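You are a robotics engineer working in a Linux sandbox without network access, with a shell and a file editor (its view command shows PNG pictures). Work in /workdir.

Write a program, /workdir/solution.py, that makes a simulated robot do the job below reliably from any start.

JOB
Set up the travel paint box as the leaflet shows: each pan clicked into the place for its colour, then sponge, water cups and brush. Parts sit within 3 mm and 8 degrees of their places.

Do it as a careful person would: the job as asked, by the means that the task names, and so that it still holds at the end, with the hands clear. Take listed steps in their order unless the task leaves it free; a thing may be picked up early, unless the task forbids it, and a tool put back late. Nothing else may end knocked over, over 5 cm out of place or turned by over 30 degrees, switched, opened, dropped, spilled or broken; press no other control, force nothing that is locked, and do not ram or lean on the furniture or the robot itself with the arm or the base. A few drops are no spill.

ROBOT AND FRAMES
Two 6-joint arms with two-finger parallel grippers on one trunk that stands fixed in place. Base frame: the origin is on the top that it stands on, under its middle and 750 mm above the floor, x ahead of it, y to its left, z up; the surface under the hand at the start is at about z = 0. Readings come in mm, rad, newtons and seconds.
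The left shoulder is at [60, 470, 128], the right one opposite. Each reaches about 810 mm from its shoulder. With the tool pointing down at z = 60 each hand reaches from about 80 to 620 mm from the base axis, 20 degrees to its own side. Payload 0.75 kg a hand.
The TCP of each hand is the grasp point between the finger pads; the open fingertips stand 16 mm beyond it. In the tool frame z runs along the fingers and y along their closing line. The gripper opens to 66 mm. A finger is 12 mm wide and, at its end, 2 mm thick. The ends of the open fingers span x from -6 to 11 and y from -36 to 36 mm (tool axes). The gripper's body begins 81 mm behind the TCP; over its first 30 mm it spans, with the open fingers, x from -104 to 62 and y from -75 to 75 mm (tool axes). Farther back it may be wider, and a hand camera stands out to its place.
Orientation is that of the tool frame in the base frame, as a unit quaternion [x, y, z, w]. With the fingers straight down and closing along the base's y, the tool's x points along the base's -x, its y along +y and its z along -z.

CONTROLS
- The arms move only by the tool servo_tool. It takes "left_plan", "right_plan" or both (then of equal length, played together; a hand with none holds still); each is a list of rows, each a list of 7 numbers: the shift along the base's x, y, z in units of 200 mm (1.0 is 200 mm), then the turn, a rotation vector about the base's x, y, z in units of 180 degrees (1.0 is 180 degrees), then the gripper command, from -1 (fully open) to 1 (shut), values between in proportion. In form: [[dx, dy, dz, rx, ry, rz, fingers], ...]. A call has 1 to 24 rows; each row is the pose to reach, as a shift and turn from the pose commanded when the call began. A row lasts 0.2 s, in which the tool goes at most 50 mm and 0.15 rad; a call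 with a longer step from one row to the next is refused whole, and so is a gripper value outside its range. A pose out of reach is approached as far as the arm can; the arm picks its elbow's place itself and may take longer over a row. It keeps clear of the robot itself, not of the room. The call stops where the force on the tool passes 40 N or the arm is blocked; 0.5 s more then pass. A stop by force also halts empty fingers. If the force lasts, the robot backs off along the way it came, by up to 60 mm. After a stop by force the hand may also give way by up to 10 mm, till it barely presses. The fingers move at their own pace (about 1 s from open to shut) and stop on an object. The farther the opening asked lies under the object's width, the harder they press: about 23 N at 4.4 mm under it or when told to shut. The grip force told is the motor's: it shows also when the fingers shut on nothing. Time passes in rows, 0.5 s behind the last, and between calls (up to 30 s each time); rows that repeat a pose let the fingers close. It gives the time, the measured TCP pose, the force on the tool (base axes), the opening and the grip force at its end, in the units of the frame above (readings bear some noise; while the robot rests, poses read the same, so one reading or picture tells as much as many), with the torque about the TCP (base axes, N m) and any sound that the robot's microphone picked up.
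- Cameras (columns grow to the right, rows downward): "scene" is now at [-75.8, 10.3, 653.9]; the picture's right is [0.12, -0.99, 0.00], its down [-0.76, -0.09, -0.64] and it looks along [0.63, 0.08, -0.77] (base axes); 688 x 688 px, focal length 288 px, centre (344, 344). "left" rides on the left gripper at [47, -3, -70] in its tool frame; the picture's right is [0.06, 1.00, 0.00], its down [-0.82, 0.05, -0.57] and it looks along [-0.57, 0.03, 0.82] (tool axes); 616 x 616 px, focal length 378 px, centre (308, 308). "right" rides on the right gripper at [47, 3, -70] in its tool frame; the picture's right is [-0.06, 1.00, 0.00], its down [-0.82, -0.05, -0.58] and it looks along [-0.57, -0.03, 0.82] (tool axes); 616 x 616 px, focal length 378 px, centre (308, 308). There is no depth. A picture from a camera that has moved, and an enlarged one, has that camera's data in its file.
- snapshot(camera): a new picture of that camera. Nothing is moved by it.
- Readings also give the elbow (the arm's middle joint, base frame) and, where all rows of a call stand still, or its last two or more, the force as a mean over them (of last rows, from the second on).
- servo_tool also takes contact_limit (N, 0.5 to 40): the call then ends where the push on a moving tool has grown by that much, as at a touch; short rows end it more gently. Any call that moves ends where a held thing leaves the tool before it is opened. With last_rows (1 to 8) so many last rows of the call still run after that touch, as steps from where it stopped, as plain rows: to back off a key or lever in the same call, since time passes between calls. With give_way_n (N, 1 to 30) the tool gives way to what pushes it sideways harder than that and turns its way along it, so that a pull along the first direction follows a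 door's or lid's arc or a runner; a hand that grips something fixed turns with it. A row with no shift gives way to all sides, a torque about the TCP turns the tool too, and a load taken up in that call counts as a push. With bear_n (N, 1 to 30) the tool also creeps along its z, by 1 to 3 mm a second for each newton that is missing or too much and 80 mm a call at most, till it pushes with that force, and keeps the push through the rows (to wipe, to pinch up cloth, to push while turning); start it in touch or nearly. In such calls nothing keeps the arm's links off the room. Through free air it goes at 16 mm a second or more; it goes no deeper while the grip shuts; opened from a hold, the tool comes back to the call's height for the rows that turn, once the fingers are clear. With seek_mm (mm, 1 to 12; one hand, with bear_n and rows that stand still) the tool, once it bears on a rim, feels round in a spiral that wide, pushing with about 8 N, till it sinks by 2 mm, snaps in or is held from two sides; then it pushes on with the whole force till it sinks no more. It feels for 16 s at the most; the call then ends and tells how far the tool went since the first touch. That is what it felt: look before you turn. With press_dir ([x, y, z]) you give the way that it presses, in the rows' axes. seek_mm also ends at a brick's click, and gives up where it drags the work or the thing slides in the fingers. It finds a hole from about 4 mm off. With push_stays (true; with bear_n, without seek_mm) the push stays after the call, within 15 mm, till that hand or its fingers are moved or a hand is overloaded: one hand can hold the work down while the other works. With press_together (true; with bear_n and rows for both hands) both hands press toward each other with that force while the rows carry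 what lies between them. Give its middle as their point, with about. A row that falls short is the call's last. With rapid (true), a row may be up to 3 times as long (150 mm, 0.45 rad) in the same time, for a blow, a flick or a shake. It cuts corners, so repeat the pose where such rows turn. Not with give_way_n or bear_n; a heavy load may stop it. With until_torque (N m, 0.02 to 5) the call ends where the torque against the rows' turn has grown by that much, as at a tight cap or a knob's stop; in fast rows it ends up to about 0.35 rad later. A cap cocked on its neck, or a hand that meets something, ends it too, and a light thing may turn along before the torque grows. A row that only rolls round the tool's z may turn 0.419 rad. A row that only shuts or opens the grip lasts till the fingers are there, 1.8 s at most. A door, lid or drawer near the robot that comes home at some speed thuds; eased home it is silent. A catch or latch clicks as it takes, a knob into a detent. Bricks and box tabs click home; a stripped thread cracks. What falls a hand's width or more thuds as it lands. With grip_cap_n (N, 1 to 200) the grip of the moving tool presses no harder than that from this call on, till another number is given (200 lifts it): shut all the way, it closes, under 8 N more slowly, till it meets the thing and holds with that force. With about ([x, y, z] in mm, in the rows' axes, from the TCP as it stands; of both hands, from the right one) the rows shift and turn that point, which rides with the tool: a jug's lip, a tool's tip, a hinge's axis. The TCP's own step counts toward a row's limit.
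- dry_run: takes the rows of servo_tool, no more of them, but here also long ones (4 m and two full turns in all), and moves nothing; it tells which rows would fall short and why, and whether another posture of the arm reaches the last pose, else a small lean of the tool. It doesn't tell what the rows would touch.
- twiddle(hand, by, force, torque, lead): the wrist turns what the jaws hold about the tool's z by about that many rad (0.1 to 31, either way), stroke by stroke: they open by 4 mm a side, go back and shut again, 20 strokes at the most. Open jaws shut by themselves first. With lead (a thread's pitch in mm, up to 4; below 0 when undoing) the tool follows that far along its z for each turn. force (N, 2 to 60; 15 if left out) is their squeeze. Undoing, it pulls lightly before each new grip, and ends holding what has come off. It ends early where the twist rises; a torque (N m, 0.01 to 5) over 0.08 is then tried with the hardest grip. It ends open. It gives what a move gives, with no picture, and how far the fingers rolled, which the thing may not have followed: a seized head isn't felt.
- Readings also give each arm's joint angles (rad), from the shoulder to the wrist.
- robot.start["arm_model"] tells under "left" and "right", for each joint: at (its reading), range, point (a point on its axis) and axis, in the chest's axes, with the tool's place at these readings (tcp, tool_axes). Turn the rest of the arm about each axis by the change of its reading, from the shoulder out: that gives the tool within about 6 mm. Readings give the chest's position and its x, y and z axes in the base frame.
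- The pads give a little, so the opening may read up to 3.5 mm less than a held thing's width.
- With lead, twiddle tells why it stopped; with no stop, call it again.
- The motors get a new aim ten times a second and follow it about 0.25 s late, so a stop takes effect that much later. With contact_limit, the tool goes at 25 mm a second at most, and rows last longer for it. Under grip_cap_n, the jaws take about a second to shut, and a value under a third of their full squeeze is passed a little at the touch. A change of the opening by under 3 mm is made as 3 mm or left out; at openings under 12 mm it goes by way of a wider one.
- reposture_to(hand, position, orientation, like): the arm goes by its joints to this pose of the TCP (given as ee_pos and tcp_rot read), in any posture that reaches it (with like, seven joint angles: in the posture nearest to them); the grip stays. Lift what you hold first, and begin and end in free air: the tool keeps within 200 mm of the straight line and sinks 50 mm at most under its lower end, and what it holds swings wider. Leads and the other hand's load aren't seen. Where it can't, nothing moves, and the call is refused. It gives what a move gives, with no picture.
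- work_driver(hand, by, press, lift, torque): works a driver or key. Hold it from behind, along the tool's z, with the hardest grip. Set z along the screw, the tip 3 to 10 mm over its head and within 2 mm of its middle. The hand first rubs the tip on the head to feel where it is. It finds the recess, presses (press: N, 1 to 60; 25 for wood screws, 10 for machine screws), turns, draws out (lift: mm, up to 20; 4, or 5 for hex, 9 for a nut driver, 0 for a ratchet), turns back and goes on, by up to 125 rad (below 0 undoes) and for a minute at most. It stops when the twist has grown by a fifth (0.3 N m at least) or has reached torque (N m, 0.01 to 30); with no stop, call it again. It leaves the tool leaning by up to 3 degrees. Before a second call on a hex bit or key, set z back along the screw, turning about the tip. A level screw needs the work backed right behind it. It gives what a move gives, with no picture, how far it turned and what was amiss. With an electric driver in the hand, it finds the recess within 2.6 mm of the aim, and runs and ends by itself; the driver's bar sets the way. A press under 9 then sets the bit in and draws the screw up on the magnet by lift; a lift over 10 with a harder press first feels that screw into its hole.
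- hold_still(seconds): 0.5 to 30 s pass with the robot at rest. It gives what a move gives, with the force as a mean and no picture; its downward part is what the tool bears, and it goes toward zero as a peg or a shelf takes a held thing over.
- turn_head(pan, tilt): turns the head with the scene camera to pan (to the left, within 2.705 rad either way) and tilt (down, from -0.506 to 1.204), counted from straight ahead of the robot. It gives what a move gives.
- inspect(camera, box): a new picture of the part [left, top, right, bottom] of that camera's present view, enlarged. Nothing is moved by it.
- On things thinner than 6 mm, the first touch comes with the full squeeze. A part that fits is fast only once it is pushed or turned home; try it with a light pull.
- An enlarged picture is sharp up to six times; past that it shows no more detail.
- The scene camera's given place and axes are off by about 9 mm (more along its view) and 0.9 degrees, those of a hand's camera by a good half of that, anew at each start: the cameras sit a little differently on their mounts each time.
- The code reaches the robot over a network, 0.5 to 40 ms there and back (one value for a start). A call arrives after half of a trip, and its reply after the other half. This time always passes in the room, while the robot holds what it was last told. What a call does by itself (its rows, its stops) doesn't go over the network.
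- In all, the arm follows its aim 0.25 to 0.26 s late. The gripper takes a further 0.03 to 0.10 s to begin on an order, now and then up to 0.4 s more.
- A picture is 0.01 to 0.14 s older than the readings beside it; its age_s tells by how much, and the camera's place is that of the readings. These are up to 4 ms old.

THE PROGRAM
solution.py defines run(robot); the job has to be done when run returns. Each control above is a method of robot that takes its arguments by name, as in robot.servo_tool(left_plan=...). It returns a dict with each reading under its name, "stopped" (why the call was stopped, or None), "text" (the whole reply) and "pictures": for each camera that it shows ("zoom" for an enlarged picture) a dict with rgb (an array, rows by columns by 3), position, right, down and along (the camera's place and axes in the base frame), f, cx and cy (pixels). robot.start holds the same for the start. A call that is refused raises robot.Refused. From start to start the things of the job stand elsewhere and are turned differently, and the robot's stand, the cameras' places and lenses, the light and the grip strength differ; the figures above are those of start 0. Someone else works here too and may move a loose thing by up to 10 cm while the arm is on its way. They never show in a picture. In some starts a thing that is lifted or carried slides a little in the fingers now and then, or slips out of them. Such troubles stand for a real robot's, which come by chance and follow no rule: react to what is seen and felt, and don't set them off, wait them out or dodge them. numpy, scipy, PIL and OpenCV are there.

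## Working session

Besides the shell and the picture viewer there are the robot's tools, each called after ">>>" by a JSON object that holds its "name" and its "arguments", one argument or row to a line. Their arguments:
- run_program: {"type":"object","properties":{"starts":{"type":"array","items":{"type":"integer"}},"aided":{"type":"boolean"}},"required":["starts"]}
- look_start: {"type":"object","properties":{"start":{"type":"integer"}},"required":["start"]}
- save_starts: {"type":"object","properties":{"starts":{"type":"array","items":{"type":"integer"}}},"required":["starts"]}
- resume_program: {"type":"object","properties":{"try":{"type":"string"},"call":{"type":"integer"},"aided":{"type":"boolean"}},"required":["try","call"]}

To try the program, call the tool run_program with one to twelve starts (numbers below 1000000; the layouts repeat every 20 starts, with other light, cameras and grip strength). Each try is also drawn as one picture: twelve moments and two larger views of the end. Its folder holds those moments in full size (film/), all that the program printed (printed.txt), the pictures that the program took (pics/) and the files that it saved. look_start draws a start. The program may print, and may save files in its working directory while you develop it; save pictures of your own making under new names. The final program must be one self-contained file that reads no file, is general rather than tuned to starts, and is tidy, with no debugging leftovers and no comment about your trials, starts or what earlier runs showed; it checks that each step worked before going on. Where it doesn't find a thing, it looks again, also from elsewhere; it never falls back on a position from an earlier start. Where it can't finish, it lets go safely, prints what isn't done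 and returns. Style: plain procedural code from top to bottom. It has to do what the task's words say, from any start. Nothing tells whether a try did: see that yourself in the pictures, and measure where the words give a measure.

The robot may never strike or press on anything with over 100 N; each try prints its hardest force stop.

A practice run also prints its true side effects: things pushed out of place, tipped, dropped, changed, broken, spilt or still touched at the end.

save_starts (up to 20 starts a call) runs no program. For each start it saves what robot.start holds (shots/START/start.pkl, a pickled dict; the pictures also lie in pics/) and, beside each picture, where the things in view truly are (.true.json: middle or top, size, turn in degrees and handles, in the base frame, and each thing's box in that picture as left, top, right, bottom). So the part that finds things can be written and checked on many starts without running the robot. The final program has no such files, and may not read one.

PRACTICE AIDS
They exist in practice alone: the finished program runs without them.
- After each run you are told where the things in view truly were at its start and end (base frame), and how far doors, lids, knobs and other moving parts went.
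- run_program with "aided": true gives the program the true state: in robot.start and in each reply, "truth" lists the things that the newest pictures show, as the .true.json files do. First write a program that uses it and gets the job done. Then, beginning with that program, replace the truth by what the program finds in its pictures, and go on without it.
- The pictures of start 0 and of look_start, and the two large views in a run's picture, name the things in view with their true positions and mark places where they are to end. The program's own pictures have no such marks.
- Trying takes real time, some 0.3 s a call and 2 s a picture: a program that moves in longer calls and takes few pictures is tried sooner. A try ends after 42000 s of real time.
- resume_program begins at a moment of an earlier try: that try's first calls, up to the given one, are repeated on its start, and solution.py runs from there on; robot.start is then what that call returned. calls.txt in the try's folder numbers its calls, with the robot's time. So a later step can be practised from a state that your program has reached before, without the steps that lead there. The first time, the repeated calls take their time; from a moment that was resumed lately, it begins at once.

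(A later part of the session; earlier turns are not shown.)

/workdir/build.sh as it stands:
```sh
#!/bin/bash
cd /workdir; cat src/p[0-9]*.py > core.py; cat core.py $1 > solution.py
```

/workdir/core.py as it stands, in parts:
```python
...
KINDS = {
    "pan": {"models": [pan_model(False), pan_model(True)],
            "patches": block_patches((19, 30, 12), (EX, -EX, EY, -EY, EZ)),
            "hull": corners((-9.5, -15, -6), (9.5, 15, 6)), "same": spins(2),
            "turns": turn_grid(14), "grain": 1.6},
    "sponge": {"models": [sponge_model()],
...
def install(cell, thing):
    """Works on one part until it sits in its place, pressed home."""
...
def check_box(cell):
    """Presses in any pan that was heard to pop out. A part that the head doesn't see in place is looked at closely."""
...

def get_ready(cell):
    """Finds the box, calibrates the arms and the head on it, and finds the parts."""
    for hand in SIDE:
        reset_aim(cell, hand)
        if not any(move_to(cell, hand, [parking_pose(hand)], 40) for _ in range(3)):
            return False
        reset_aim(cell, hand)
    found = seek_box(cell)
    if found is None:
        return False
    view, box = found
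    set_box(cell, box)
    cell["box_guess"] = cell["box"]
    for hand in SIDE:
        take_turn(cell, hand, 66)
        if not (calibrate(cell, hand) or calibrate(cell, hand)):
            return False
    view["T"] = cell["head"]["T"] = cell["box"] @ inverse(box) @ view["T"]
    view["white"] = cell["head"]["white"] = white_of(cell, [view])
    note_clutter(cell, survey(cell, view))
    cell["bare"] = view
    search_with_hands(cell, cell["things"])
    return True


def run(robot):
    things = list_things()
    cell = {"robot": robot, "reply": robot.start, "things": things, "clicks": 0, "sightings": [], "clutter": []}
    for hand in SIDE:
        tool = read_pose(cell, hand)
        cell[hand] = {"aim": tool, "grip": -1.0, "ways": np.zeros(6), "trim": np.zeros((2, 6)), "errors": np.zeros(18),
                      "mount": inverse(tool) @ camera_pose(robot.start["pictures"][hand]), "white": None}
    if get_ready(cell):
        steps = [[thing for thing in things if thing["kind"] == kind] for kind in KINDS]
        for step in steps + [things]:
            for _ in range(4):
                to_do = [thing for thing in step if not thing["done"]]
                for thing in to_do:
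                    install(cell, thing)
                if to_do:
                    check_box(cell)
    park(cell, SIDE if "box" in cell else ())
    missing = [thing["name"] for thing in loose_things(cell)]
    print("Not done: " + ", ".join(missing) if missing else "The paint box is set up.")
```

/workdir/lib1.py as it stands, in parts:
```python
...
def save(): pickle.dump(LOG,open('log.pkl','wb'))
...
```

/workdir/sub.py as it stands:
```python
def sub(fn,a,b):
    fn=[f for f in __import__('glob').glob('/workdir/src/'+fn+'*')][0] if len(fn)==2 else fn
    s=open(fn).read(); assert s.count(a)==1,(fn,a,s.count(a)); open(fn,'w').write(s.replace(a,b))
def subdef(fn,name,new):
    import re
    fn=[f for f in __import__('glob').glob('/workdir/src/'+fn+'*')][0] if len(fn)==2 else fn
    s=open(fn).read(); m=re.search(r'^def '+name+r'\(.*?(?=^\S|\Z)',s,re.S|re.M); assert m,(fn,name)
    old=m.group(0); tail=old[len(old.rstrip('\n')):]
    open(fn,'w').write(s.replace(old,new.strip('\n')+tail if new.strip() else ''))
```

```bash
cd /workdir && cat src/p4*.py src/p5*.py src/p6*.py
```

```text
# ---------------------------------------------------------------- moving the arms
# "Read" angles are those that the motors tell; true poses are corrected by the calibration.
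# The aim is the pose last commanded; the joints trail it by their friction and their load.

LOWEST = np.array([-3.0, -1.78, 0.45, -3.0, 0.3, -3.0])
HIGHEST = np.array([3.0, 1.18, 3.0, 3.0, 2.15, 3.0])
COMPLIANCE = np.array([7, 4, 4, 12, 9, 60]) / 1000


def read_pose(cell, hand):
    reply = cell["reply"]
    return pose(Rotation.from_quat(reply[hand + "_tcp_rot"]).as_matrix(), reply[hand + "_ee_pos"])


def read_angles(cell, hand):
    """The joint angles, refined by the tool pose, which reads finer than they do."""
    q = np.delete(np.array(cell["reply"][hand + "_joint angles"], float), 2)
    now, J = forward(hand, q)
    weight = np.array([1, 1, 1, 200, 200, 200])
    J = J * weight[:, None]
    return q + np.linalg.solve(J.T @ J + 25 * np.eye(6), J.T @ (difference(read_pose(cell, hand), now) * weight))


def weight_torques(hand, q):
    """The torque (N m) that the arm's own weight puts on each joint."""
    T, J = forward(hand, q)
    torques = -0.9 * (J[2] + np.cross(J[3:].T, -110 * T[:3, 2])[:, 2])
    fore = 0.45 * 300 * np.sin(q[1] + q[2])
    torques[1:3] += fore + 1.2 * (59.55 * np.cos(q[1]) + 300 * np.sin(q[1])), fore
    return torques * 0.00981


def true_pose(cell, hand):
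    q, errors = read_angles(cell, hand), cell[hand]["errors"]
    return forward(hand, q + errors[:6] + errors[6:12] * weight_torques(hand, q))[0]


def angles_for(cell, hand, T):
    """The read angles at which the tool truly has the pose T; None if it can't."""
    q, errors = backward(hand, T), cell[hand]["errors"]
    q = q - errors[:6] - errors[6:12] * weight_torques(hand, q)
    return q if (q > LOWEST).all() and (q < HIGHEST).all() else None


def lag(arm, hand, q):
    """How far the aim must lead the joints, given the ways (+1 or -1) in which they last moved."""
    load = weight_torques(hand, q)[1]
    usual = np.array([0, -3.5 - 2.45 * load, -8, 0, 0, 0]) + arm["ways"] * (4, 12 + 1.1 * abs(load), 9.5, 4, 5, 5)
    return usual / 1000 + (arm["trim"] * [1 + arm["ways"], 1 - arm["ways"]]).sum(0) / 2


def send(cell, control, **arguments):
    """Calls a control and counts the clicks that it hears. Gives the reply, or None if it is refused."""
    try:
        reply = getattr(cell["robot"], control)(**arguments)
    except cell["robot"].Refused:
        return None
    heard = str(reply.get("heard"))
    cell["clicks"] += ("snap" in heard) - ("pop" in heard)
    if "left_ee_pos" in reply:
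        cell["reply"] = reply
    return reply


def reset_aim(cell, hand):
    """Goes by the joints to where the tool is, bending the elbow a little if it is stretched. The aim is then known."""
    q = read_angles(cell, hand)
    q = q + max(LOWEST[2] - q[2], 0) * np.array([0, -0.5, 1, 0, -0.5, 0])
    T = cell[hand]["aim"] = forward(hand, q)[0]
    send(cell, "reposture_to", hand=hand, position=T[:3, 3].tolist(), like=np.insert(q, 2, 0).tolist(),
         orientation=Rotation.from_matrix(T[:3, :3]).as_quat().tolist())


def rows_for(arm, poses):
    return [(difference(T, arm["aim"]) / (200, 200, 200, np.pi, np.pi, np.pi)).tolist() + [arm["grip"]] for T in poses]


def play(cell, hand, aims, hold=0, **options):
    """Runs the aim through these joint angles. Where that is cut short, the hand rises and False is returned."""
    arm = cell[hand]
    poses = []
    for a, b in zip([backward(hand, arm["aim"])] + list(aims), aims):
        step = difference(forward(hand, b)[0], forward(hand, a)[0])
        n = int(max(np.linalg.norm(step[:3]) / 46, np.linalg.norm(step[3:]) / 0.135)) + 1
        poses += [forward(hand, a + (b - a) * (i + 1) / n)[0] for i in range(n)]
    poses += poses[-1:] * hold
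    for first in range(0, len(poses), 24):
        part = poses[first:first + 24]
        reply = send(cell, "servo_tool", **{hand + "_plan": rows_for(arm, part)}, **options)
        if reply is None:
            return False
        arm["aim"] = part[-1]
        if reply["stopped"] or "out of reach" in reply["text"]:
            rise = [shifted(part[-1], z * EZ) for z in (15, 35, 55)]
            send(cell, "servo_tool", **{hand + "_plan": rows_for(arm, rise)})
            reset_aim(cell, hand)
            return False
    return True


def straight(hand, q0, q1, pace):
    """Joint angles that take the tool in a straight line between two postures."""
    A, B = forward(hand, q0)[0], forward(hand, q1)[0]
    n = int(max(np.linalg.norm(B[:3, 3] - A[:3, 3]) / pace, np.abs(q1 - q0).max() * 300 / pace)) + 1
    path = []
    for t in np.arange(1, n + 1) / n:
        between = (1 - t) * q0 + t * q1
        z = unit((1 - t) * A[:3, 2] + t * B[:3, 2])
        x = unit(np.cross(EY, z))
        q = backward(hand, pose(np.c_[x, np.cross(z, x), z], (1 - t) * A[:3, 3] + t * B[:3, 3]))
        path.append(between if np.isnan(q).any() else np.minimum(np.r_[q[:5], between[5]], HIGHEST))
    return path


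def follow(cell, hand, path):
    """Takes the joints along a path of read angles, leading each by its lag, which it learns as it goes."""
    arm = cell[hand]
    turning, aims = read_angles(cell, hand), []
    for q in path:
        moves = np.where((q - turning) * arm["ways"] > 0, True, np.abs(q - turning) > 0.002)
        arm["ways"] = np.where(moves, np.sign(q - turning), arm["ways"])
        turning = np.where(moves, q, turning)
        aims.append(q + lag(arm, hand, q))
    if not play(cell, hand, aims, hold=3):
        return False
    if np.linalg.norm(cell["reply"][hand + "_wrist_force"]) < 4.5:
        miss = np.clip(path[-1] - read_angles(cell, hand), -0.008, 0.008)
        arm["trim"] += 0.15 * miss * [arm["ways"] > 0, arm["ways"] < 0]
    return True


def move_to(cell, hand, poses, pace):
    """Takes the tool in straight lines through these true poses, pace mm a row."""
    stations = [read_angles(cell, hand)] + [angles_for(cell, hand, T) for T in poses]
    if any(q is None for q in stations):
        return False
    return follow(cell, hand, [q for a, b in zip(stations, stations[1:]) for q in straight(hand, a, b, pace)])


def push_down(cell, hand, q, force):
    """Bends the soft joints from the posture q so that the fingertips bear straight down with this force."""
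    arm, (T, J) = cell[hand], forward(hand, q)
    torques = -force / 1000 * (J[2] + np.cross(J[3:].T, T[:3, :3] @ TIP)[:, 2])
    arm["ways"] = np.where(np.abs(torques) > 0.03 * force, np.sign(torques), arm["ways"])
    start, end = backward(hand, arm["aim"]), q + lag(arm, hand, q) + COMPLIANCE * torques
    return play(cell, hand, np.linspace(start, end, 4)[1:], hold=2)


def ease_off(cell, hand):
    """Aims the joints at where they are, so that the hand neither pushes nor sinks once it lets go."""
    arm, q = cell[hand], read_angles(cell, hand)
    arm["ways"] = np.zeros(6)
    play(cell, hand, [q + lag(arm, hand, q)])


def gap_of(cell, hand):
    return cell["reply"][hand + "_finger_gap"]


def set_gap(cell, hand, gap, **options):
    cell[hand]["grip"] = float(np.clip(1 - gap / 33, -1, 1))
    return play(cell, hand, [backward(hand, cell[hand]["aim"])], **options)


# ---------------------------------------------------------------- calibration
# Each arm has 18 errors: joint offsets, joint flex under weight, and its camera's place.

ERROR_SPREAD = np.r_[0.04, 0.04, 0.04, 0.04, 0.04, 0.08, [1e-6, 0.003, 0.003, 0.003, 0.003, 1e-6], 5, 5, 5, [0.012] * 3]


def mount(cell, hand):
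    return nudged(cell[hand]["mount"], cell[hand]["errors"][12:])


def take_picture(cell, camera, box=None):
    if box is None:
        return send(cell, "snapshot", camera=camera)["pictures"][camera]
    return send(cell, "inspect", camera=camera, box=[int(v) for v in box])["pictures"]["zoom"]


def hand_view(cell, hand):
    tool = true_pose(cell, hand)
    fingers = [moved_solid(tool, planes) for planes in finger_solids(gap_of(cell, hand))]
    return dict(make_view(take_picture(cell, hand), tool @ mount(cell, hand), fingers), white=cell[hand]["white"])


def refit_box(view, T, reaches=(4, 3, 2, 1, 1), model=BOX_MODEL):
    return fit_model(view, model, T, reaches, spread=(20, 20, 20, 0.05, 0.05, 0.05))


def find_box(view, guess, radius, wobble, model=BOX_MODEL):
    """The box's pose as this view shows it, or None. As the pockets repeat, it is also tried one pocket further."""
    steps = np.arange(-wobble, wobble + 0.01, 0.05)
    turns = np.array([turn((a, b, c)) @ guess[:3, :3] for a in steps for b in steps for c in steps])
    starts = propose(view, model, turns, guess[:3, 3], radius, 3.5, 6) + [guess]
    T = max((refit_box(view, T, (9, 7, 5, 3, 2, 1), model) for T in starts), key=lambda fit: fit[1])[0]
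    fits = [refit_box(view, shifted(T, T[:3, 1] * 23 * k), (7, 5, 3, 2, 1, 1), model) for k in (-1, 0, 1)]
    T, share, length = max(fits, key=lambda fit: fit[1])
    return T if share > 0.6 and length > 500 else None


def see_fingers(cell, hand, view):
    """The camera's place on the hand as the fingers in its picture tell it, or None."""
    model, given = finger_model(gap_of(cell, hand)), cell[hand]["mount"]
    view = dict(view, T=given, solids=[])
    starts = [given[:3, :3] @ (x, y, z) for x in (-6, 0, 6) for y in (-6, 0, 6) for z in range(-18, 19, 6)]
    fits = [fit_model(view, model, pose(p=start), (8, 6, 4, 2, 1, 0.5, 0.5), pose(), (5, 5, 5, 0.012, 0.012, 0.012))
            for start in starts]
    T, share, _ = max(fits, key=lambda fit: fit[1])
    return inverse(T) @ given if share > 0.85 else None


def solve_errors(cell):
    """Finds the box's place and the arms' errors that explain all sightings of box and fingers."""
    def box_pose(x):
        return pose(turn(x[2] * EZ), (x[0], x[1], RIB_LEVEL))

    def misses(x):
        errors = dict(zip(SIDE, x[3:].reshape(2, 18) * ERROR_SPREAD))
        out = [x[3:]]
        for hand, q, load, box, fingers in cell["sightings"]:
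            e = errors[hand]
            camera = nudged(cell[hand]["mount"], e[12:])
            seen = forward(hand, q + e[:6] + e[6:12] * load)[0] @ camera @ box
            out.append(difference(seen, box_pose(x)) / (0.5, 0.5, 0.7, 0.004, 0.004, 0.003))
            if fingers is not None:
                out.append(difference(camera @ inverse(fingers) @ pose(p=(4, 0, 12)), pose(p=(4, 0, 12)))
                           / (0.3, 0.3, 0.5, 0.012, 0.012, 0.008))
        return np.concatenate(out + [difference(box_pose(x), cell["box_guess"])[[0, 1, 5]] / (10, 10, 0.02)])

    start = np.r_[cell["box"][:2, 3], turn_vector(cell["box"][:3, :3])[2],
                  np.ravel([cell[hand]["errors"] / ERROR_SPREAD for hand in SIDE])]
    x = least_squares(misses, start, loss="soft_l1", f_scale=2, x_scale="jac", max_nfev=12).x
    cell["box"] = box_pose(x)
    for hand, errors in zip(SIDE, x[3:].reshape(2, 18) * ERROR_SPREAD):
        cell[hand]["errors"] = errors


def viewing_pose(cell, hand, target, far, R):
    """The tool pose with the axes R whose camera has the target, so far away, above the fingers."""
    camera = pose(R) @ mount(cell, hand)
    return pose(R, target - camera[:3, 3] - far * unit(camera[:3, 2] - 0.3 * camera[:3, 1]))


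def calibration_poses(cell, hand):
    """Tool poses from which the camera sees the box, in postures that differ as much as they can."""
    random, tools = np.random.default_rng(0), []
    for _ in range(1500):
        R = turn(np.r_[random.uniform(-0.55, 0.55, 2), 0]) @ turn(random.uniform(-np.pi, np.pi) * EZ) @ DOWN
        T = viewing_pose(cell, hand, cell["box"][:3, 3], random.uniform(170, 290), R)
        q = angles_for(cell, hand, T)
        if q is not None and abs(q[5]) < 2.7 and T[2, 3] > 85 and -(T @ mount(cell, hand))[2, 2] > 0.72:
            tools.append(T)
    tools = np.array(tools)
    tools = tools[room_for(fixed_solids(cell), tools, 66) > 40]
    q = backward(hand, tools)
    chosen = [np.argmin(np.abs(q[:, 3]) + np.abs(q[:, 1] + q[:, 2] + q[:, 4] - np.pi))]
    for _ in range(8):
        chosen.append(np.argmax(np.linalg.norm((q[:, None] - q[chosen]) * (3, 3, 2, 1.5, 1.5, 0.5), axis=2).min(1)))
    return tools[sorted(chosen, key=lambda i: q[i, 5])]


def calibrate(cell, hand):
    """Learns the arm's errors, and its camera's white, from pictures of the empty box."""
    shots, earlier = [], cell["sightings"]
    for T in calibration_poses(cell, hand):
        if travel(cell, hand, T):
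            view = hand_view(cell, hand)
            shots.append((read_angles(cell, hand), view, see_fingers(cell, hand, view)))
    for radius, wobble in ((75, 0.2), (20, 0.05), (0, 0)):
        cell["sightings"], errors = list(earlier), cell[hand]["errors"]
        for q, view, fingers in shots:
            load, box = weight_torques(hand, q), cell["box"]
            view["T"] = forward(hand, q + errors[:6] + errors[6:12] * load)[0] @ mount(cell, hand)
            box, share, _ = (find_box(view, box, radius, wobble), 1, 0) if radius else refit_box(view, box)
            if box is not None and share > 0.6:
                cell["sightings"].append((hand, q, load, inverse(view["T"]) @ box, fingers))
        solve_errors(cell)
    cell[hand]["white"] = white_of(cell, [view for _, view, _ in shots])
    return len(cell["sightings"]) - len(earlier) >= 5


# ---------------------------------------------------------------- the kit and its surroundings

ACROSS = turn(np.pi / 2 * EZ)
BOARD_LEVEL = 13.0
BOARD = ((-102, -311, -18), (400, 311, -5))
LEAFLET = solid([(226 + d + 152 * t, y, -5 + 263 * t) for d in (0, 8) for y in (-213, 213) for t in (0, 1)])

# In the box's frame: board and leaflet; floor and lid; battens; walls; sponge and cup holders; brush rests.
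KIT = [solid(corners(*BOARD)), LEAFLET] + [solid(corners((x0, y0, -5), (x1, y1, top))) for x0, x1, y0, y1, top in (
    (-61, 61, -120, 120, 0), (60, 188, -120, 120, 3),
    (-70, -62, -90, 90, 3), (-40, 40, 120, 129, 3), (-40, 40, -129, -120, 3),
    (-61.7, -59.3, -120, 120, 10), (59.3, 64, -120, 120, 10), (-61, 61, 117.7, 120, 10), (-61, 61, -120, -117.7, 10),
    (-41, 41, 84, 106, 3.3), (-47, 47, -113, -73, 2.6),
    (-8, 8, -5.1, 0.1, 7), (-8, 8, -59.8, -54.6, 7), (165, 183, -222, -213, 5.7), (165, 183, -277, -268, 5.7))]

# What the fingers must also keep out of: the prongs of the brush rests, and the sponge holder with a margin.
KEEP_OUT = [solid(corners((x0, y0, -5), (x1, y1, top))) for x0, x1, y0, y1, top in (
    (-8, 8, -5.1, 0.1, 12), (-8, 8, -59.8, -54.6, 12), (165, 183, -222, -213, 13), (165, 183, -277, -268, 13),
    (-41, 41, 84, 106, 5.3))]

# In the base frame: the mast, the arms' bases and the wall behind the table.
ROBOT = [solid(prism(52, 0, 60)), solid(np.vstack([prism(35, 0, 90), prism(30, 500, 550) - (130, 0, 0)]))] + [
    solid(prism(radius, 0, top) + (60, y, 0)) for y in (470, -470) for radius, top in ((108, 22), (72, 78), (55, 170))]
WALL = solid(corners((690, -900, 0), (900, 900, 900)))

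# The leaflet's steps: the back row, then the front row, each listed from right to left.
ROWS = (("purple", "pink", "red", "orange", "yellow", "white"), ("black", "grey", "brown", "green", "teal", "blue"))

# The kinds that are pressed home once they are in their places.
PRESSED_IN = ("pan", "sponge")

# Red, green and blue of each part, as shares of those of the box.
COLOURS = {"white": (1.22, 1.19, 1.11), "yellow": (1.16, 0.95, 0.13), "orange": (1.11, 0.55, 0.17),
           "red": (0.92, 0.22, 0.19), "pink": (1.16, 0.6, 0.76), "purple": (0.49, 0.3, 0.69),
           "blue": (0.22, 0.38, 0.83), "teal": (0.2, 0.67, 0.67), "green": (0.32, 0.65, 0.23),
           "brown": (0.52, 0.32, 0.22), "grey": (0.61, 0.63, 0.63), "black": (0.23, 0.23, 0.22),
           "sponge": (1.09, 0.92, 0.21), "back cup": (0.59, 0.83, 1.0), "front cup": (0.59, 0.83, 1.0),
           "brush": (0.53, 0.34, 0.29)}

# Of each kind: its edge models, its coloured patches, the corners of its hull, the turns that leave
# it looking the same, the turns to try when seeking it and the grain (mm) of that search.
KINDS = {
    "pan": {"models": [pan_model(False), pan_model(True)],
            "patches": block_patches((19, 30, 12), (EX, -EX, EY, -EY, EZ)),
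            "hull": corners((-9.5, -15, -6), (9.5, 15, 6)), "same": spins(2),
            "turns": turn_grid(14), "grain": 1.6},
    "sponge": {"models": [sponge_model()],
               "patches": block_patches((16, 76, 20), (EX, -EX, EY, -EY, EZ, -EZ)),
               "hull": corners((-8, -38, -10), (8, 38, 10)), "same": spins(2) + [R @ DOWN for R in spins(2)],
               "turns": np.array([R for R in turn_grid(18) if R[2, 2] > -0.1]), "grain": 2.6},
    "cup": {"models": [cup_model()],
            "patches": round_patches([(17, -7, 1, 0), (17, 0, 1, 0), (17, 7, 1, 0), (16.6, 14, 0, 1), (9, -14, 0, -1)]),
            "hull": prism(17.7, -14.3, 14.3), "same": spins(18),
            "turns": turn_grid(1, 10), "grain": 1.6},
    "brush": {"models": [brush_model()],
              "patches": round_patches([(4, z, 1, 0) for z in (-45, -20, 10)]),
              "hull": prism(4.4, -71, 71, 8), "same": spins(24),
              "turns": np.array([R @ turn(a * EY) for R in spins(120) for a in (1.42, 1.57, 1.72)]), "grain": 3.0},
}
for shape in KINDS.values():
    shape["solid"] = solid(shape["hull"])
    outline = shape["models"][0][shape["models"][0][:, 15] == OUTLINE, :3]
    shape["skin"] = np.random.default_rng(0).permutation(outline)[:200]


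def list_things():
    """The parts in the order of the leaflet, each with its place in the box's frame.

    Within a row, the pans beside the brush rests come first, while there is room to hold them by their sides."""
    places = [("pan", row[i], pose(ACROSS, (x, -53.2 + 23 * i, 3.0)))
              for row, x in zip(ROWS, (27.2, -27.2)) for i in (0, 2, 4, 1, 3, 5)]
    places += [("sponge", "sponge", pose(ACROSS, (0, 95, 7))),
               ("cup", "back cup", pose(p=(27.2, -93.35, 11.5))), ("cup", "front cup", pose(p=(-27.2, -93.35, 11.5))),
               ("brush", "brush", pose(turn(-np.pi / 2 * EX), (0, 3, 11.8)))]
    return [{"kind": kind, "name": name, "model": KINDS[kind]["models"][name == "white"], "place": place, "T": None,
             "seated": False, "pressed": kind not in PRESSED_IN, "done": False, "failed": [], "missed_at": [],
             "slack": 0.0}
            for kind, name, place in places]


def loose_things(cell, but=None):
    return [thing for thing in cell["things"] if not thing["done"] and thing is not but]


def lying_about(cell, but=None):
    return [thing for thing in loose_things(cell, but) if thing["T"] is not None]


def place_of(cell, thing):
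    return cell["box"] @ thing["place"]


def hull_of(thing, grow=0.0):
    return moved_solid(thing["T"], KINDS[thing["kind"]]["solid"] - (0, 0, 0, grow))


def supports(cell):
    """What a thing may lie on: the table first, then the board, the box and the leaflet."""
    return [np.array([[0, 0, 1.0, 0]])] + [moved_solid(cell["box"], planes) for planes in KIT]


def fixed_solids(cell):
    return supports(cell) + [moved_solid(cell["box"], planes) for planes in KEEP_OUT] + ROBOT + [WALL]


def other_solids(cell, thing=None, grow=0.0):
    return [hull_of(other, grow) for other in cell["things"] if other is not thing and other["T"] is not None]


def obstacles(cell, thing=None):
    return fixed_solids(cell) + other_solids(cell, thing) + cell["clutter"]


def solids_near(solids, X, reach):
    """The table, and those of the other solids that come within reach of the points X."""
    middle = X.mean(0)
    reach += np.linalg.norm(X - middle, axis=1).max()
    return solids[:1] + [planes for planes in solids[1:] if clearance(planes, middle) < reach]


def least_clearance(solids, X):
    return np.min([clearance(planes, X).min(-1) for planes in solids], 0)


def on_board(cell, X, margin=0.0):
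    local = apply(inverse(cell["box"]), X)[..., :2]
    return ((local > np.array(BOARD[0][:2]) + margin) & (local < np.array(BOARD[1][:2]) - margin)).all(-1)


def ground(cell, X):
    return np.where(on_board(cell, X), BOARD_LEVEL, 0.0)


def aligned(kind, T, like):
    """A round thing's pose, spun about its axis to be like another."""
    if kind not in ("cup", "brush"):
        return T
    x = unit(np.cross(like[:3, 1], T[:3, 2]))
    return pose(np.c_[x, np.cross(T[:3, 2], x), T[:3, 2]], T[:3, 3])


def squared(kind, T):
    """A round thing's pose, spun about its axis so that its x axis is level."""
    x = np.cross(EZ, T[:3, 2])
    if kind not in ("cup", "brush") or np.linalg.norm(x) < 0.1:
        return T
    return pose(np.c_[unit(x), np.cross(T[:3, 2], unit(x)), T[:3, 2]], T[:3, 3])
```

```bash
cd /workdir && cat src/p7*.py src/p8*.py
```

```text
# ---------------------------------------------------------------- finding the parts

FREE = (10, 10, 10, 0.4, 0.4, 0.4)
RESTING = (10, 10, 1.0, 0.015, 0.015, 0.4)


def merit(fit):
    return (fit[1] - 0.4) * fit[2]


def fit_kind(view, kind, T, reaches, spread):
    """The best fit from T on. A pan is also tried as the white one and the other way up.

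    The brush is also tried a little to either side, as the gloss on its handle may pass for its outline."""
    model, *white = KINDS[kind]["models"]
    fit, retries = fit_model(view, model, T, reaches, spread=spread), []
    if kind == "pan":
        retries = [(white[0], T), (model, fit[0] @ pose(DOWN)), (white[0], T @ pose(DOWN))]
    elif kind == "brush":
        aside = unit(np.cross(T[:3, 2], view["T"][:3, 3] - T[:3, 3]))
        retries = [(model, shifted(fit[0], d * aside)) for d in (1.8, -1.8)]
    return max([fit] + [fit_model(view, *retry, reaches[-3:], spread=spread) for retry in retries], key=merit)


def levelled(kind, T):
    """T turned by the least angle that lets such a thing lie flat."""
    up = T[2, :3]
    ways = np.array([EZ, unit(up * (1, 1, 0))]) if kind in ("cup", "brush") else np.eye(3)
    way = ways[np.argmax(np.abs(ways @ up))]
    way = T[:3, :3] @ way * np.sign(way @ up)
    return pose(turn(unit(np.cross(way, EZ)) * np.arccos(min(way[2], 1))) @ T[:3, :3], T[:3, 3])


def come_to_rest(solids, view, kind, T):
    """T moved along the line of sight to where the thing touches what lies under it."""
    way = T[:3, 3] - view["T"][:3, 3]
    doubt = 0.025 * np.linalg.norm(way)
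    steps = np.arange(-40, 40, 0.7)
    X = apply(T, KINDS[kind]["skin"]) + steps[:, None, None] * unit(way)
    solids = solids_near(solids, X[len(X) // 2], 42)
    gap, lower = least_clearance(solids, X), least_clearance(solids, X - 2 * EZ)
    misfit = np.minimum(gap, 0) ** 2 + np.maximum(lower + 2, 0) ** 2 + (steps / doubt) ** 2
    return shifted(T, unit(way) * steps[np.argmin(misfit)])


def seek_kind(view, solids, kind, centre, radius, guesses=()):
    """The best pose of such a thing within radius of centre, as seen, and how well it fits.

    Lying flat is likelier than leaning, the more so where there is nothing to lean on."""
    model, turns, grain = KINDS[kind]["models"][0], KINDS[kind]["turns"], KINDS[kind]["grain"]
    reaches = grain * np.array([2, 1.2, 0.7, 0.4])
    flat = turns[np.abs(turns[:, 2]).max(1) > 0.995]
    leaning = [fit_model(view, model, T, reaches[:3], spread=FREE)
               for T in propose(view, model, turns, centre, radius, grain, 8) + list(guesses)]
    leaning = [fit_kind(view, kind, fit[0], reaches[1:], FREE) for fit in sorted(leaning, key=merit)[-3:]]
    fits = []
    for T in propose(view, model, flat, centre, radius, grain, 4) + [fit[0] for fit in leaning] + list(guesses):
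        T = come_to_rest(solids, view, kind, levelled(kind, T))
        fits.append(fit_kind(view, kind, T, reaches, RESTING))
    for T, share, length in leaning:
        X = apply(come_to_rest(solids, view, kind, T), KINDS[kind]["skin"])
        propped = least_clearance(solids, X[X[:, 2] > X[:, 2].min() + 4]) < 3
        fits.append((T, share, length * (0.85 if propped else 0.5)))
    return max(fits, key=merit)


def white_of(cell, views):
    """The colour in which these views show the bare inside of the box's lid."""
    X = apply(cell["box"], [(x, y, -2) for x in range(80, 180, 12) for y in range(-105, -64, 8)])
    return np.median(np.vstack([sample(view["rgb"], project(view, X))[in_sight(view, X)] for view in views]), 0)


def colour_of(view, kind, T):
    """The colour of a thing, less the shade on its steep faces; NaN where a pan shows only its bare bottom."""
    patches = KINDS[kind]["patches"]
    X, normals = apply(T, patches[:, :3]), patches[:, 3:] @ T[:3, :3].T
    to_eye = (unit(view["T"][:3, 3] - X) * normals).sum(1)
    if to_eye.max() < 0.3:
        return np.full(3, np.nan)
    shown = np.clip(to_eye - 0.2, 1e-6, 1) * (1.1 + normals[:, 2]) ** 2 * (in_sight(view, X) + 1e-6)
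    rgb = sample(view["rgb"], project(view, X)) / (0.62 + 0.38 * np.clip(normals[:, 2:], 0, 1))
    order = np.argsort(rgb, 0)
    middle = np.argmax(np.cumsum(shown[order], 0) > shown.sum() / 2, 0)
    return np.take_along_axis(rgb, order, 0)[middle, range(3)] / view["white"]


def colour_misfit(rgb, name, glare_cost=1.0):
    """How far colours are from that of the named part; some shade or glare counts little."""
    shade, glare = (a.ravel() for a in np.meshgrid(np.arange(-0.6, 0.31, 0.1), (0, 0.1, 0.2, 0.3)))
    looks = np.log(np.outer(np.exp(shade), COLOURS[name]) + glare[:, None] + 0.06)
    misfits = np.linalg.norm(np.log(rgb[..., None, :] + 0.06) - looks, axis=-1)
    return np.nan_to_num((misfits + 0.4 * np.abs(shade) + glare_cost * glare).min(-1), nan=0.3)


def has_colour(view, thing, T):
    """Whether what lies at T has about the thing's colour, and not rather that of another pan."""
    rgb = colour_of(view, thing["kind"], T)
    names = [name for row in ROWS for name in row] if thing["kind"] == "pan" else [thing["name"]]
    misfits = {name: colour_misfit(rgb, name, glare_cost=0.4) for name in names}
    return misfits[thing["name"]] < min(0.8, 0.2 + min(misfits.values()))


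def busy_spots(view):
    """Where the view has edges in more than one direction: the places, and how much so, busiest first."""
    shrink = min(1.0, 1.15 * view["T"][2, 3] / view["f"])
    small = cv2.resize(view["rgb"], None, fx=shrink, fy=shrink, interpolation=cv2.INTER_AREA)
    small = cv2.GaussianBlur(np.log(small + 20), (0, 0), 0.8)
    gx, gy = cv2.Sobel(small, cv2.CV_32F, 1, 0), cv2.Sobel(small, cv2.CV_32F, 0, 1)
    power = (gx ** 2 + gy ** 2).sum(2)
    xx, xy, yy = (cv2.GaussianBlur((a * b).sum(2) / (power + 0.4), (0, 0), 7)
                  for a, b in ((gx, gx), (gx, gy), (gy, gy)))
    busy = (xx + yy) / 2 - np.hypot((xx - yy) / 2, xy)
    rows, columns = np.nonzero((busy == cv2.dilate(busy, np.ones((15, 15)))) & (busy > 0.07))
    order = np.argsort(-busy[rows, columns])
    return on_level(view, (np.c_[columns, rows][order] + 0.5) / shrink - 0.5, 20.0), busy[rows, columns][order]


def over_box(cell, X):
    local = apply(inverse(cell["box"]), X)
    return (np.abs(local[..., 0] - 62) < 136) & (np.abs(local[..., 1]) < 132)


def open_spots(cell, view):
    """The busy spots of a view at which a part could lie, and how busy they are."""
    spots, busy = busy_spots(view)
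    is_open = (least_clearance(ROBOT, spots[:, None]) > 8) & in_sight(view, spots + 12 * EZ)
    is_open &= (spots[:, 0] > 20) & (spots[:, 0] < 660) & (np.abs(spots[:, 1] - cell["box"][1, 3]) < 470)
    is_open &= ~over_box(cell, spots) | ("bare" in cell)
    return spots[is_open], busy[is_open]


def sight_things(cell, view, wanted, spots):
    """All at these spots that isn't known and looks like one of the wanted things, the best fit first."""
    solids = supports(cell) + [hull_of(thing) for thing in cell["things"] if thing["done"]]
    known = [hull_of(thing, 5) for thing in cell["things"] if thing["T"] is not None]
    looks = {(thing["kind"], thing["name"]) for thing in wanted}
    looks |= {("pan", "white") for thing in wanted if thing["kind"] == "pan"}
    sightings, around = [], np.array([(x, y, 0) for x in range(-14, 15, 4) for y in range(-14, 15, 4)])
    for spot in spots:
        if any(hides(planes, view["T"][:3, 3], spot[None] - 15 * EZ)[0] for planes in known):
            continue
        nearby = sample(view["rgb"], project(view, spot + around)) / view["white"]
        for kind in sorted({kind for kind, name in looks if np.sort(colour_misfit(nearby, name))[2] < 0.22}):
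            T, share, length = seek_kind(view, solids, kind, spot, np.abs(KINDS[kind]["hull"]).max() + 5)
            T = come_to_rest(solids, view, kind, T)
            colour = colour_of(view, kind, T)
            misfit = min(colour_misfit(colour, thing["name"]) for thing in wanted if thing["kind"] == kind)
            is_box = over_box(cell, T[:3, 3]) and not (
                "bare" in cell and np.abs(colour - colour_of(cell["bare"], kind, T)).max() > 0.12)
            score = merit((T, share, length))
            if share > 0.55 and score > 35 and misfit < 0.7 and not is_box:
                sightings.append({"kind": kind, "T": squared(kind, T), "colour": colour, "merit": score})
                if score > 60:
                    known.append(hull_of(sightings[-1], 3))
    kept = []
    for sighting in sorted(sightings, key=lambda sighting: -sighting["merit"]):
        core = apply(sighting["T"], 0.5 * KINDS[sighting["kind"]]["skin"])
        if all(clearance(planes, core).min() > 0 for planes in other_solids(cell) + [hull_of(other) for other in kept]):
            kept.append(sighting)
    return kept


def doubt_of(thing, sighting):
    """How unlikely it is that the sighting is this thing; the more so where it has been sought in vain."""
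    if sighting["kind"] != thing["kind"]:
        return 9.0
    in_vain = sum(np.linalg.norm(spot - sighting["T"][:3, 3]) < 25 for spot in thing["missed_at"])
    return colour_misfit(sighting["colour"], thing["name"]) + 6 / (sighting["merit"] - 20) + 0.12 * in_vain ** 2


def identify(cell, view, spots):
    """Gives a pose to each thing that lacks one and that the view shows at one of the spots."""
    wanted = [thing for thing in cell["things"] if thing["T"] is None]
    sightings = sight_things(cell, view, wanted, spots)
    doubts = [[doubt_of(thing, sighting) for sighting in sightings] + [0.6] * len(wanted) for thing in wanted]
    for i, j in zip(*linear_sum_assignment(np.reshape(doubts, (len(wanted), len(sightings) + len(wanted))))):
        if j < len(sightings):
            wanted[i]["T"] = sightings[j]["T"]


def notice_others(cell, view, thing, centre):
    """Renews the poses of other parts that have come to lie near centre since they were last seen."""
    others, spots = loose_things(cell, thing), open_spots(cell, view)[0]
    is_close = np.linalg.norm((spots - centre)[:, :2], axis=1) < np.abs(KINDS[thing["kind"]]["hull"]).max() + 45
    for sighting in sight_things(cell, view, others, spots[is_close & ~over_box(cell, spots)]):
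        was_far = np.array([other["T"] is not None and not is_near(other["T"], sighting["T"], 120) for other in others])
        if sighting["merit"] > 60 and not over_box(cell, sighting["T"][:3, 3]):
            others[np.argmin([doubt_of(other, sighting) for other in others] + 0.4 * was_far)]["T"] = sighting["T"]


# ---------------------------------------------------------------- planning grasps and ways

STEP_COST = 6.0
LOOK_HEIGHT = 35.0


def grasp_family(closing, width, points, depth=0.0, angles=range(0, 360, 10)):
    """Grasps that close along an axis of a thing, from all round it: tool pose, width, opening and cost.

    The fingertips lie by depth beyond one of the points; the first point is the best."""
    start = EY if closing[2] else EZ
    rows = []
    for angle in np.radians(angles):
        z = turn(angle * closing) @ start
        R = np.c_[np.cross(closing, z), closing, z]
        for point in np.array(points, float):
            cost = (np.linalg.norm(point - points[0]) / np.abs(np.subtract(points, points[0])).max()) ** 2
            T = pose(R, point + depth * z - R @ TIP)
            rows += [(T, width, width + 13, cost), (T, width, width + 7, cost + 0.8)]
    return rows


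GRASPS = {kind: dict(zip(("T", "width", "opening", "cost"), map(np.array, zip(*rows)))) for kind, rows in {
    "pan": grasp_family(EY, 30, [(x, 0, z) for z in (0.5, 3, -2.5) for x in (0, 3, -3, 5.8, -5.8)])
    + grasp_family(EX, 19, [(0, y, z) for z in (0.5, 3, -2.5) for y in (0, 8, -8)])
    + [row for way in (EZ, -EZ) for row in grasp_family(way, 12, [(0, 0, 0), (5, 0, 0), (-5, 0, 0)])],
    "sponge": grasp_family(EX, 16, [(0, y, 0) for y in (0, 13, -13, 26, -26)], -1.5)
    + grasp_family(EZ, 20, [(0, y, 0) for y in (0, 13, -13, 26, -26)], -0.5),
    "cup": grasp_family(EX, 34, [(0, 0, 5), (0, 0, -1)], 3),
    "brush": grasp_family(EX, 8.5, [(0, 0, z) for z in (-32, -22, -42, 12)], 2.5, range(55, 126, 5)),
}.items()}

# The ways in which a thing may be laid down between two grasps.
RESTS = {"pan": [np.eye(3), turn(np.pi / 2 * EY)], "sponge": [np.eye(3), turn(np.pi / 2 * EX)],
         "cup": [np.eye(3), turn(np.pi / 2 * EX)], "brush": [turn(np.pi / 2 * EX)]}


def room_for(solids, tools, gaps):
    """How clear of the solids the hand is in each of these poses, beyond what its far parts need."""
    local = HAND[:, :3] + np.multiply.outer(np.broadcast_to(gaps, len(tools)) / 2, HAND[:, 3:] * EY)
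    X = local @ tools[:, :3, :3].transpose(0, 2, 1) + tools[:, None, :3, 3]
    needed = np.interp(HAND[:, 2], (-240, -60, 0, 16), (15, 5, 1, 0))
    room = np.full(len(tools), np.inf)
    for part in (HAND[:, 2] > -10, (HAND[:, 2] <= -10) & (HAND[:, 2] > -55), HAND[:, 2] <= -55):
        points = np.ascontiguousarray(X[:, part])
        span = corners(points.min((0, 1)) - 35, points.max((0, 1)) + 35)
        for planes in solids:
            if (span @ planes[:, :3].T + planes[:, 3]).min(0).max() < 0:
                room = np.minimum(room, (clearance(planes, points) - needed[part]).min(1))
    return room


def fold(q):
    """How far the arm is folded up; from about 3.1 on, the hand comes too near to the arm's own base."""
    return q[..., 2] + 0.5 * q[..., 4]


def is_allowed(cell, hand, tool):
    """Whether the robot lets the tool go to this pose; a dry run tells where the arm is tightly folded."""
    goal = angles_for(cell, hand, shifted(tool, -2 * EZ))
    if goal is None or fold(goal) < 2.8:
        return goal is not None
    rows = rows_for(cell[hand], [forward(hand, q)[0] for q in straight(hand, read_angles(cell, hand), goal, 150)])
    return f" {len(rows)} (" not in send(cell, "dry_run", **{hand + "_plan": rows})["text"]


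def strain(cell, hand, tools):
    """What these tool poses cost the arm; infinite where it can't take them."""
    q = backward(hand, tools) - cell[hand]["errors"][:6]
    cost = (np.maximum(1.3 - q[:, 2], 0) / 0.35) ** 2 + (np.maximum(0.8 - q[:, 4], 0) / 0.3) ** 2
    cost += (np.maximum(fold(q) - 2.95, 0) / 0.08) ** 2 + (q[:, 3] / 1.5) ** 2 + (q[:, 5] / 5) ** 2
    return np.where(((q > LOWEST + 0.1) & (q < HIGHEST - 0.1)).all(1), cost, np.inf)


def tool_costs(cell, tools, openings, solids, lean):
    """For each hand, what it costs to take these tool poses. A tool that leans by lean costs one."""
    tilt, roll = np.arccos(np.clip(-tools[:, 2, 2], -1, 1)), tools[:, 2, 1]
    raised = shifted(tools, 45 * EZ)
    costs = np.array([np.maximum(strain(cell, hand, tools), strain(cell, hand, raised)) for hand in SIDE])
    costs += np.where((tilt < 2.4 * lean) & (np.abs(roll) < 0.6), (tilt / lean) ** 2 + (roll / 0.3) ** 2, np.inf)
    fit = costs.min(0) < np.inf
    if fit.any():
        room = room_for(solids, tools[fit], np.broadcast_to(openings, len(tools))[fit])
        costs[:, fit] += np.where(room < -0.5, np.inf, (np.maximum(3 - room, 0) / 1.3) ** 2)
    return costs


def grasp_costs(cell, kind, T, solids, lean=0.5):
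    """The cost for each hand, each pose that looks the same as T, and each grasp; and those poses."""
    grasps = GRASPS[kind]
    equals = T @ np.array([pose(R) for R in KINDS[kind]["same"]])
    tools = equals[:, None] @ grasps["T"]
    e, g = np.nonzero((tools[..., 2, 2] < -0.3) & (np.abs(tools[..., 2, 1]) < 0.6))
    costs = np.full((2,) + tools.shape[:2], np.inf)
    costs[:, e, g] = tool_costs(cell, tools[e, g], grasps["opening"][g], solids, lean)
    return costs, equals


def free_spots(cell, thing):
    """Poses in which the thing can lie well apart from all else, on the table or on the board."""
    shape, poses = KINDS[thing["kind"]], []
    solids = obstacles(cell, thing)[2:]
    spots = [(-165, y) for y in range(-280, 281, 80)] + [(x, y) for x in (-40, 50) for y in (-250, -185, 185, 250)]
    for spot in apply(cell["box"], np.c_[spots, np.zeros(len(spots))]):
        for rest in RESTS[thing["kind"]]:
            alike = len([R for R in shape["same"] if np.allclose(rest @ R @ rest.T @ EZ, EZ)])
            for yaw in spins(8)[:max(1, 8 // alike)]:
                T = pose(yaw @ rest, (*spot[:2], ground(cell, spot) - (shape["hull"] @ rest[2]).min()))
                X = apply(T, shape["skin"])
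                if least_clearance(solids, X) > 18 and np.ptp(ground(cell, X + 12 * unit(X - T[:3, 3]))) == 0:
                    poses.append(T)
    return poses


def plan_ways(cell, thing, aside):
    """For each hand and grasp: where to take the thing next, and the cost from there to its place.

    The cheapest way may lead over free spots, to change hands or to turn the thing upright.
    With aside, any free spot will do."""
    kind, solids, gripping = thing["kind"], obstacles(cell, thing), GRASPS[thing["kind"]]["cost"]
    goals = [grasp_costs(cell, kind, place_of(cell, thing), solids, lean=0.25)]
    direct = grasp_costs(cell, kind, thing["T"], solids)[0].min(1) + goals[0][0].min(1) + gripping
    if aside or direct.min() > STEP_COST + 2:
        goals += [grasp_costs(cell, kind, T, solids) for T in free_spots(cell, thing)]
    tables = np.array([costs.min(1) for costs, _ in goals])
    poses = np.array([equals[costs.argmin(1)] for costs, equals in goals])
    values = np.r_[np.inf if aside else 0.0, np.full(len(goals) - 1, 0.0 if aside else np.inf)]
    for _ in range(3):
        onward = (tables + values[:, None, None]).min(0) + gripping
        values[1:] = np.minimum(values[1:], (tables[1:] + onward).min((1, 2)) + STEP_COST)
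    totals = tables + values[:, None, None] + gripping
    best = totals.argmin(0)
    return {"cost": totals.min(0), "goal": np.take_along_axis(poses, best[None, ..., None, None], 0)[0],
            "final": best == 0}


def choose_move(cell, thing, ways, near=None):
    """The best hand and grasp with which to begin one of these ways, or None.

    Grasps like those that have failed cost more, and so do those that are turned far from the pose near."""
    grasps, (table, *others) = GRASPS[thing["kind"]], obstacles(cell, thing)
    solids = [table] + [planes + (0, 0, 0, thing["slack"]) for planes in others]
    costs, equals = grasp_costs(cell, thing["kind"], thing["T"], solids)
    tools = equals[:, None] @ grasps["T"]

    def turned_from(T):
        return np.linalg.norm((tools - T)[..., :3, :3], axis=(2, 3))

    costs += ways["cost"][:, None] + sum(2.5 * (turned_from(T) < 0.3) for T in thing["failed"])
    if near is not None:
        costs += np.minimum(turned_from(near), 1.5)
    for _ in range(40):
        i, e, g = np.unravel_index(np.argmin(costs), costs.shape)
        if costs[i, e, g] == np.inf:
            break
        if is_allowed(cell, list(SIDE)[i], tools[e, g]):
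            return {"hand": list(SIDE)[i], "tool": tools[e, g], "held": inverse(grasps["T"][g]),
                    "width": grasps["width"][g], "opening": grasps["opening"][g],
                    "goal": ways["goal"][i, g], "final": ways["final"][i, g]}
        costs[i][turned_from(tools[e, g]) < 0.05] = np.inf
    return None


def above(tool, height):
    """The tool pose raised by height, square to its fingers' closing line so that they touch nothing."""
    return shifted(tool, height * unit(EZ - tool[2, 1] * tool[:3, 1]))


def raised_angles(cell, hand, T, height):
    """Angles for T raised to at least this height, drawn in towards the shoulder as far as that needs."""
    inward = unit(np.array([60, 470 * SIDE[hand], 0]) - T[:3, 3] * (1, 1, 0))
    tries = (angles_for(cell, hand, shifted(T, max(height - T[2, 3], 0) * EZ + d * inward)) for d in range(0, 99, 12))
    return next((q for q in tries if q is not None), None)


def travel(cell, hand, goal, thing=None, held=None):
    """Takes the tool, and the thing that it may hold, to the pose goal on a way that is clear."""
    solids = obstacles(cell, thing)
    gap, ways = max(gap_of(cell, hand), 33 * (1 - cell[hand]["grip"])), []
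    start, end = read_angles(cell, hand), angles_for(cell, hand, goal)
    for height in (0, 85, 120, 170, 230):
        up, down = (raised_angles(cell, hand, T, height) for T in (true_pose(cell, hand), goal))
        if up is None or down is None or end is None:
            continue
        hub = angles_for(cell, hand, pose(DOWN, (280, 150 * SIDE[hand], max(height, 140))))
        for stations in ([up, down], [up, np.r_[hub[:5], (up[5] + down[5]) / 2], down]):
            across = [q for a, b in zip(stations, stations[1:]) for q in straight(hand, a, b, 40)]
            tools = np.array([forward(hand, q + cell[hand]["errors"][:6])[0] for q in [up] + across])
            room = room_for(solids, tools, gap).min()
            if thing is not None:
                skin = apply(held, KINDS[thing["kind"]]["skin"])
                room = min(room, least_clearance(solids, np.vstack([apply(T, skin) for T in tools])))
            path = straight(hand, start, up, 22) + [up] + across + [down] + straight(hand, down, end, 22)
            ways.append((min(room, 20) - 0.05 * len(path), path))
    return bool(ways) and follow(cell, hand, max(ways, key=lambda way: way[0])[1])
```

```bash
cd /workdir && python -c "
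from PIL import Image
import glob
fs=sorted(glob.glob('runs/004_start0/pics/0*_zoom.png'))
c=Image.new('RGB',(1600,800))
for i,f in enumerate(fs): c.paste(Image.open(f).resize((400,400)),(400*(i%4),400*(i//4)))
c.save('/tmp/v.png')"
```

```text
(no output)
```

View /tmp/v.png

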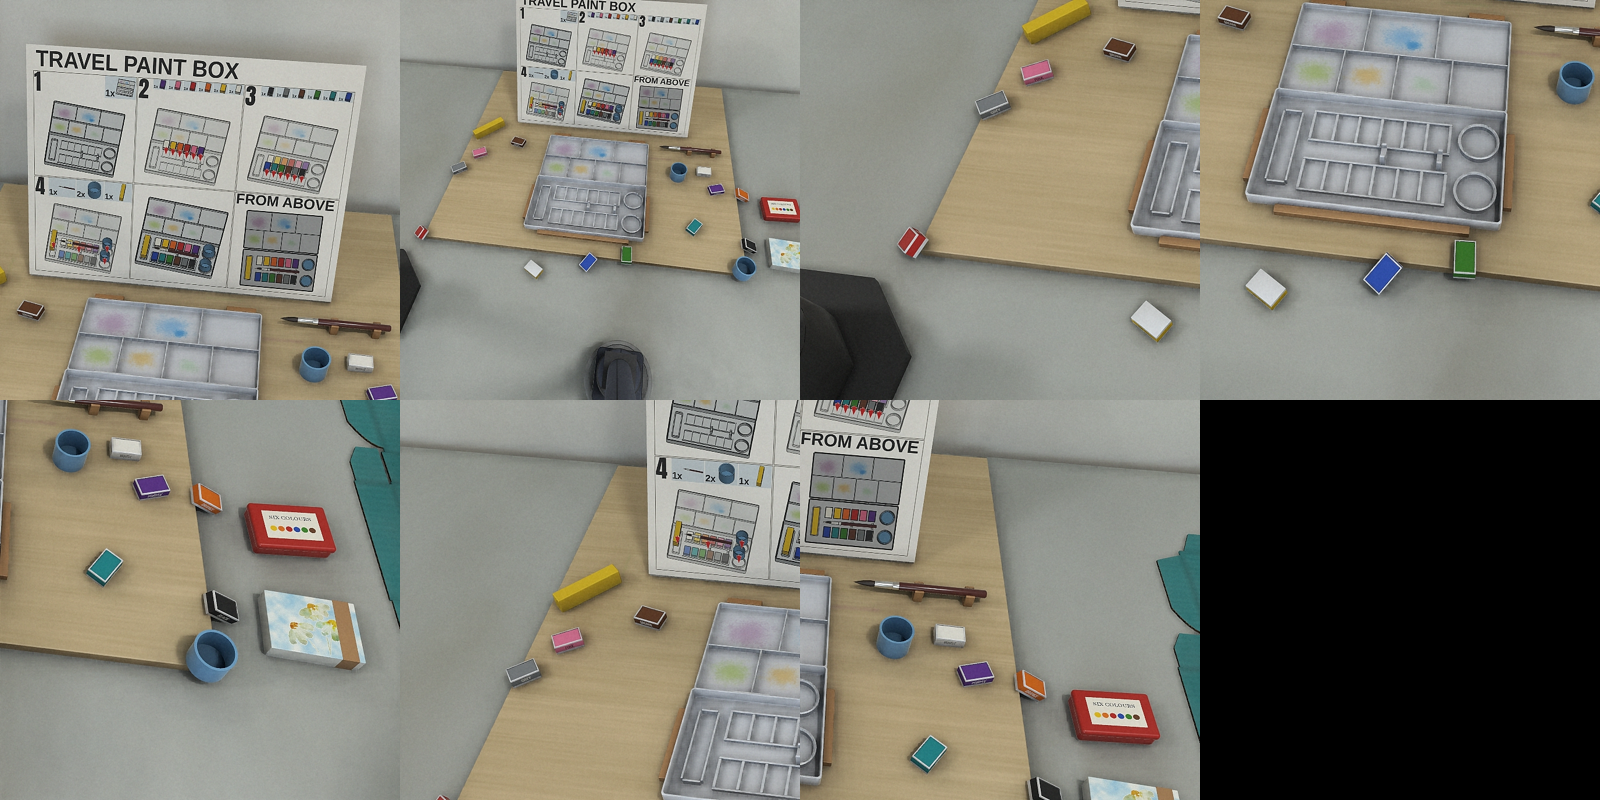

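```bash
cd /workdir && cp -r src src_v7 && cat > edit6.py <<'EOF'
from sub import *
sub('p9','''def get_ready(cell):''','''def complete(cell, things):
    """Puts in those of these parts that aren't in, then checks the box. Returns whether all of them are in."""
    for _ in range(5):
        for thing in things:
            if not thing["done"]:
                install(cell, thing)
        check_box(cell)
        if all(thing["done"] for thing in things):
            return True
    return False


def get_ready(cell):''')
sub('p9','''        steps = [[thing for thing in things if thing["kind"] == kind] for kind in KINDS]
        for step in steps + [things]:
            for _ in range(4):
                to_do = [thing for thing in step if not thing["done"]]
                for thing in to_do:
                    install(cell, thing)
                if to_do:
                    check_box(cell)
''','''        due = []
        for kind in ("pan", "sponge", "cup", "brush"):
            due += [thing for thing in things if thing["kind"] == kind]
            if not complete(cell, due):
                break
''')
EOF
python edit6.py && ./build.sh devhook.py && tail -32 core.py && awk 'length>120' core.py | wc -l
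python - <<'EOF'
import ast,re
src=open('/workdir/core.py').read(); t=ast.parse(src)
names=[n.name for n in t.body if isinstance(n,ast.FunctionDef)]+[x.id for n in t.body if isinstance(n,ast.Assign) for tg in n.targets for x in ast.walk(tg) if isinstance(x,ast.Name)]
print('unused',[n for n in names if len(re.findall(r'\b'+n+r'\b',src))<2])
EOF
```

```text
        return False
    view, box = found
    set_box(cell, box)
    cell["box_guess"] = cell["box"]
    for hand in SIDE:
        take_turn(cell, hand, 66)
        if not (calibrate(cell, hand) or calibrate(cell, hand)):
            return False
    view["T"] = cell["head"]["T"] = cell["box"] @ inverse(box) @ view["T"]
    view["white"] = cell["head"]["white"] = white_of(cell, [view])
    note_clutter(cell, survey(cell, view))
    cell["bare"] = view
    search_with_hands(cell, cell["things"])
    return True


def run(robot):
    things = list_things()
    cell = {"robot": robot, "reply": robot.start, "things": things, "clicks": 0, "sightings": [], "clutter": []}
    for hand in SIDE:
        tool = read_pose(cell, hand)
        cell[hand] = {"aim": tool, "grip": -1.0, "ways": np.zeros(6), "trim": np.zeros((2, 6)), "errors": np.zeros(18),
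                      "mount": inverse(tool) @ camera_pose(robot.start["pictures"][hand]), "white": None}
    if get_ready(cell):
        due = []
        for kind in ("pan", "sponge", "cup", "brush"):
            due += [thing for thing in things if thing["kind"] == kind]
            if not complete(cell, due):
                break
    park(cell, SIDE if "box" in cell else ())
    missing = [thing["name"] for thing in loose_things(cell)]
    print("Not done: " + ", ".join(missing) if missing else "The paint box is set up.")
0
unused []
```

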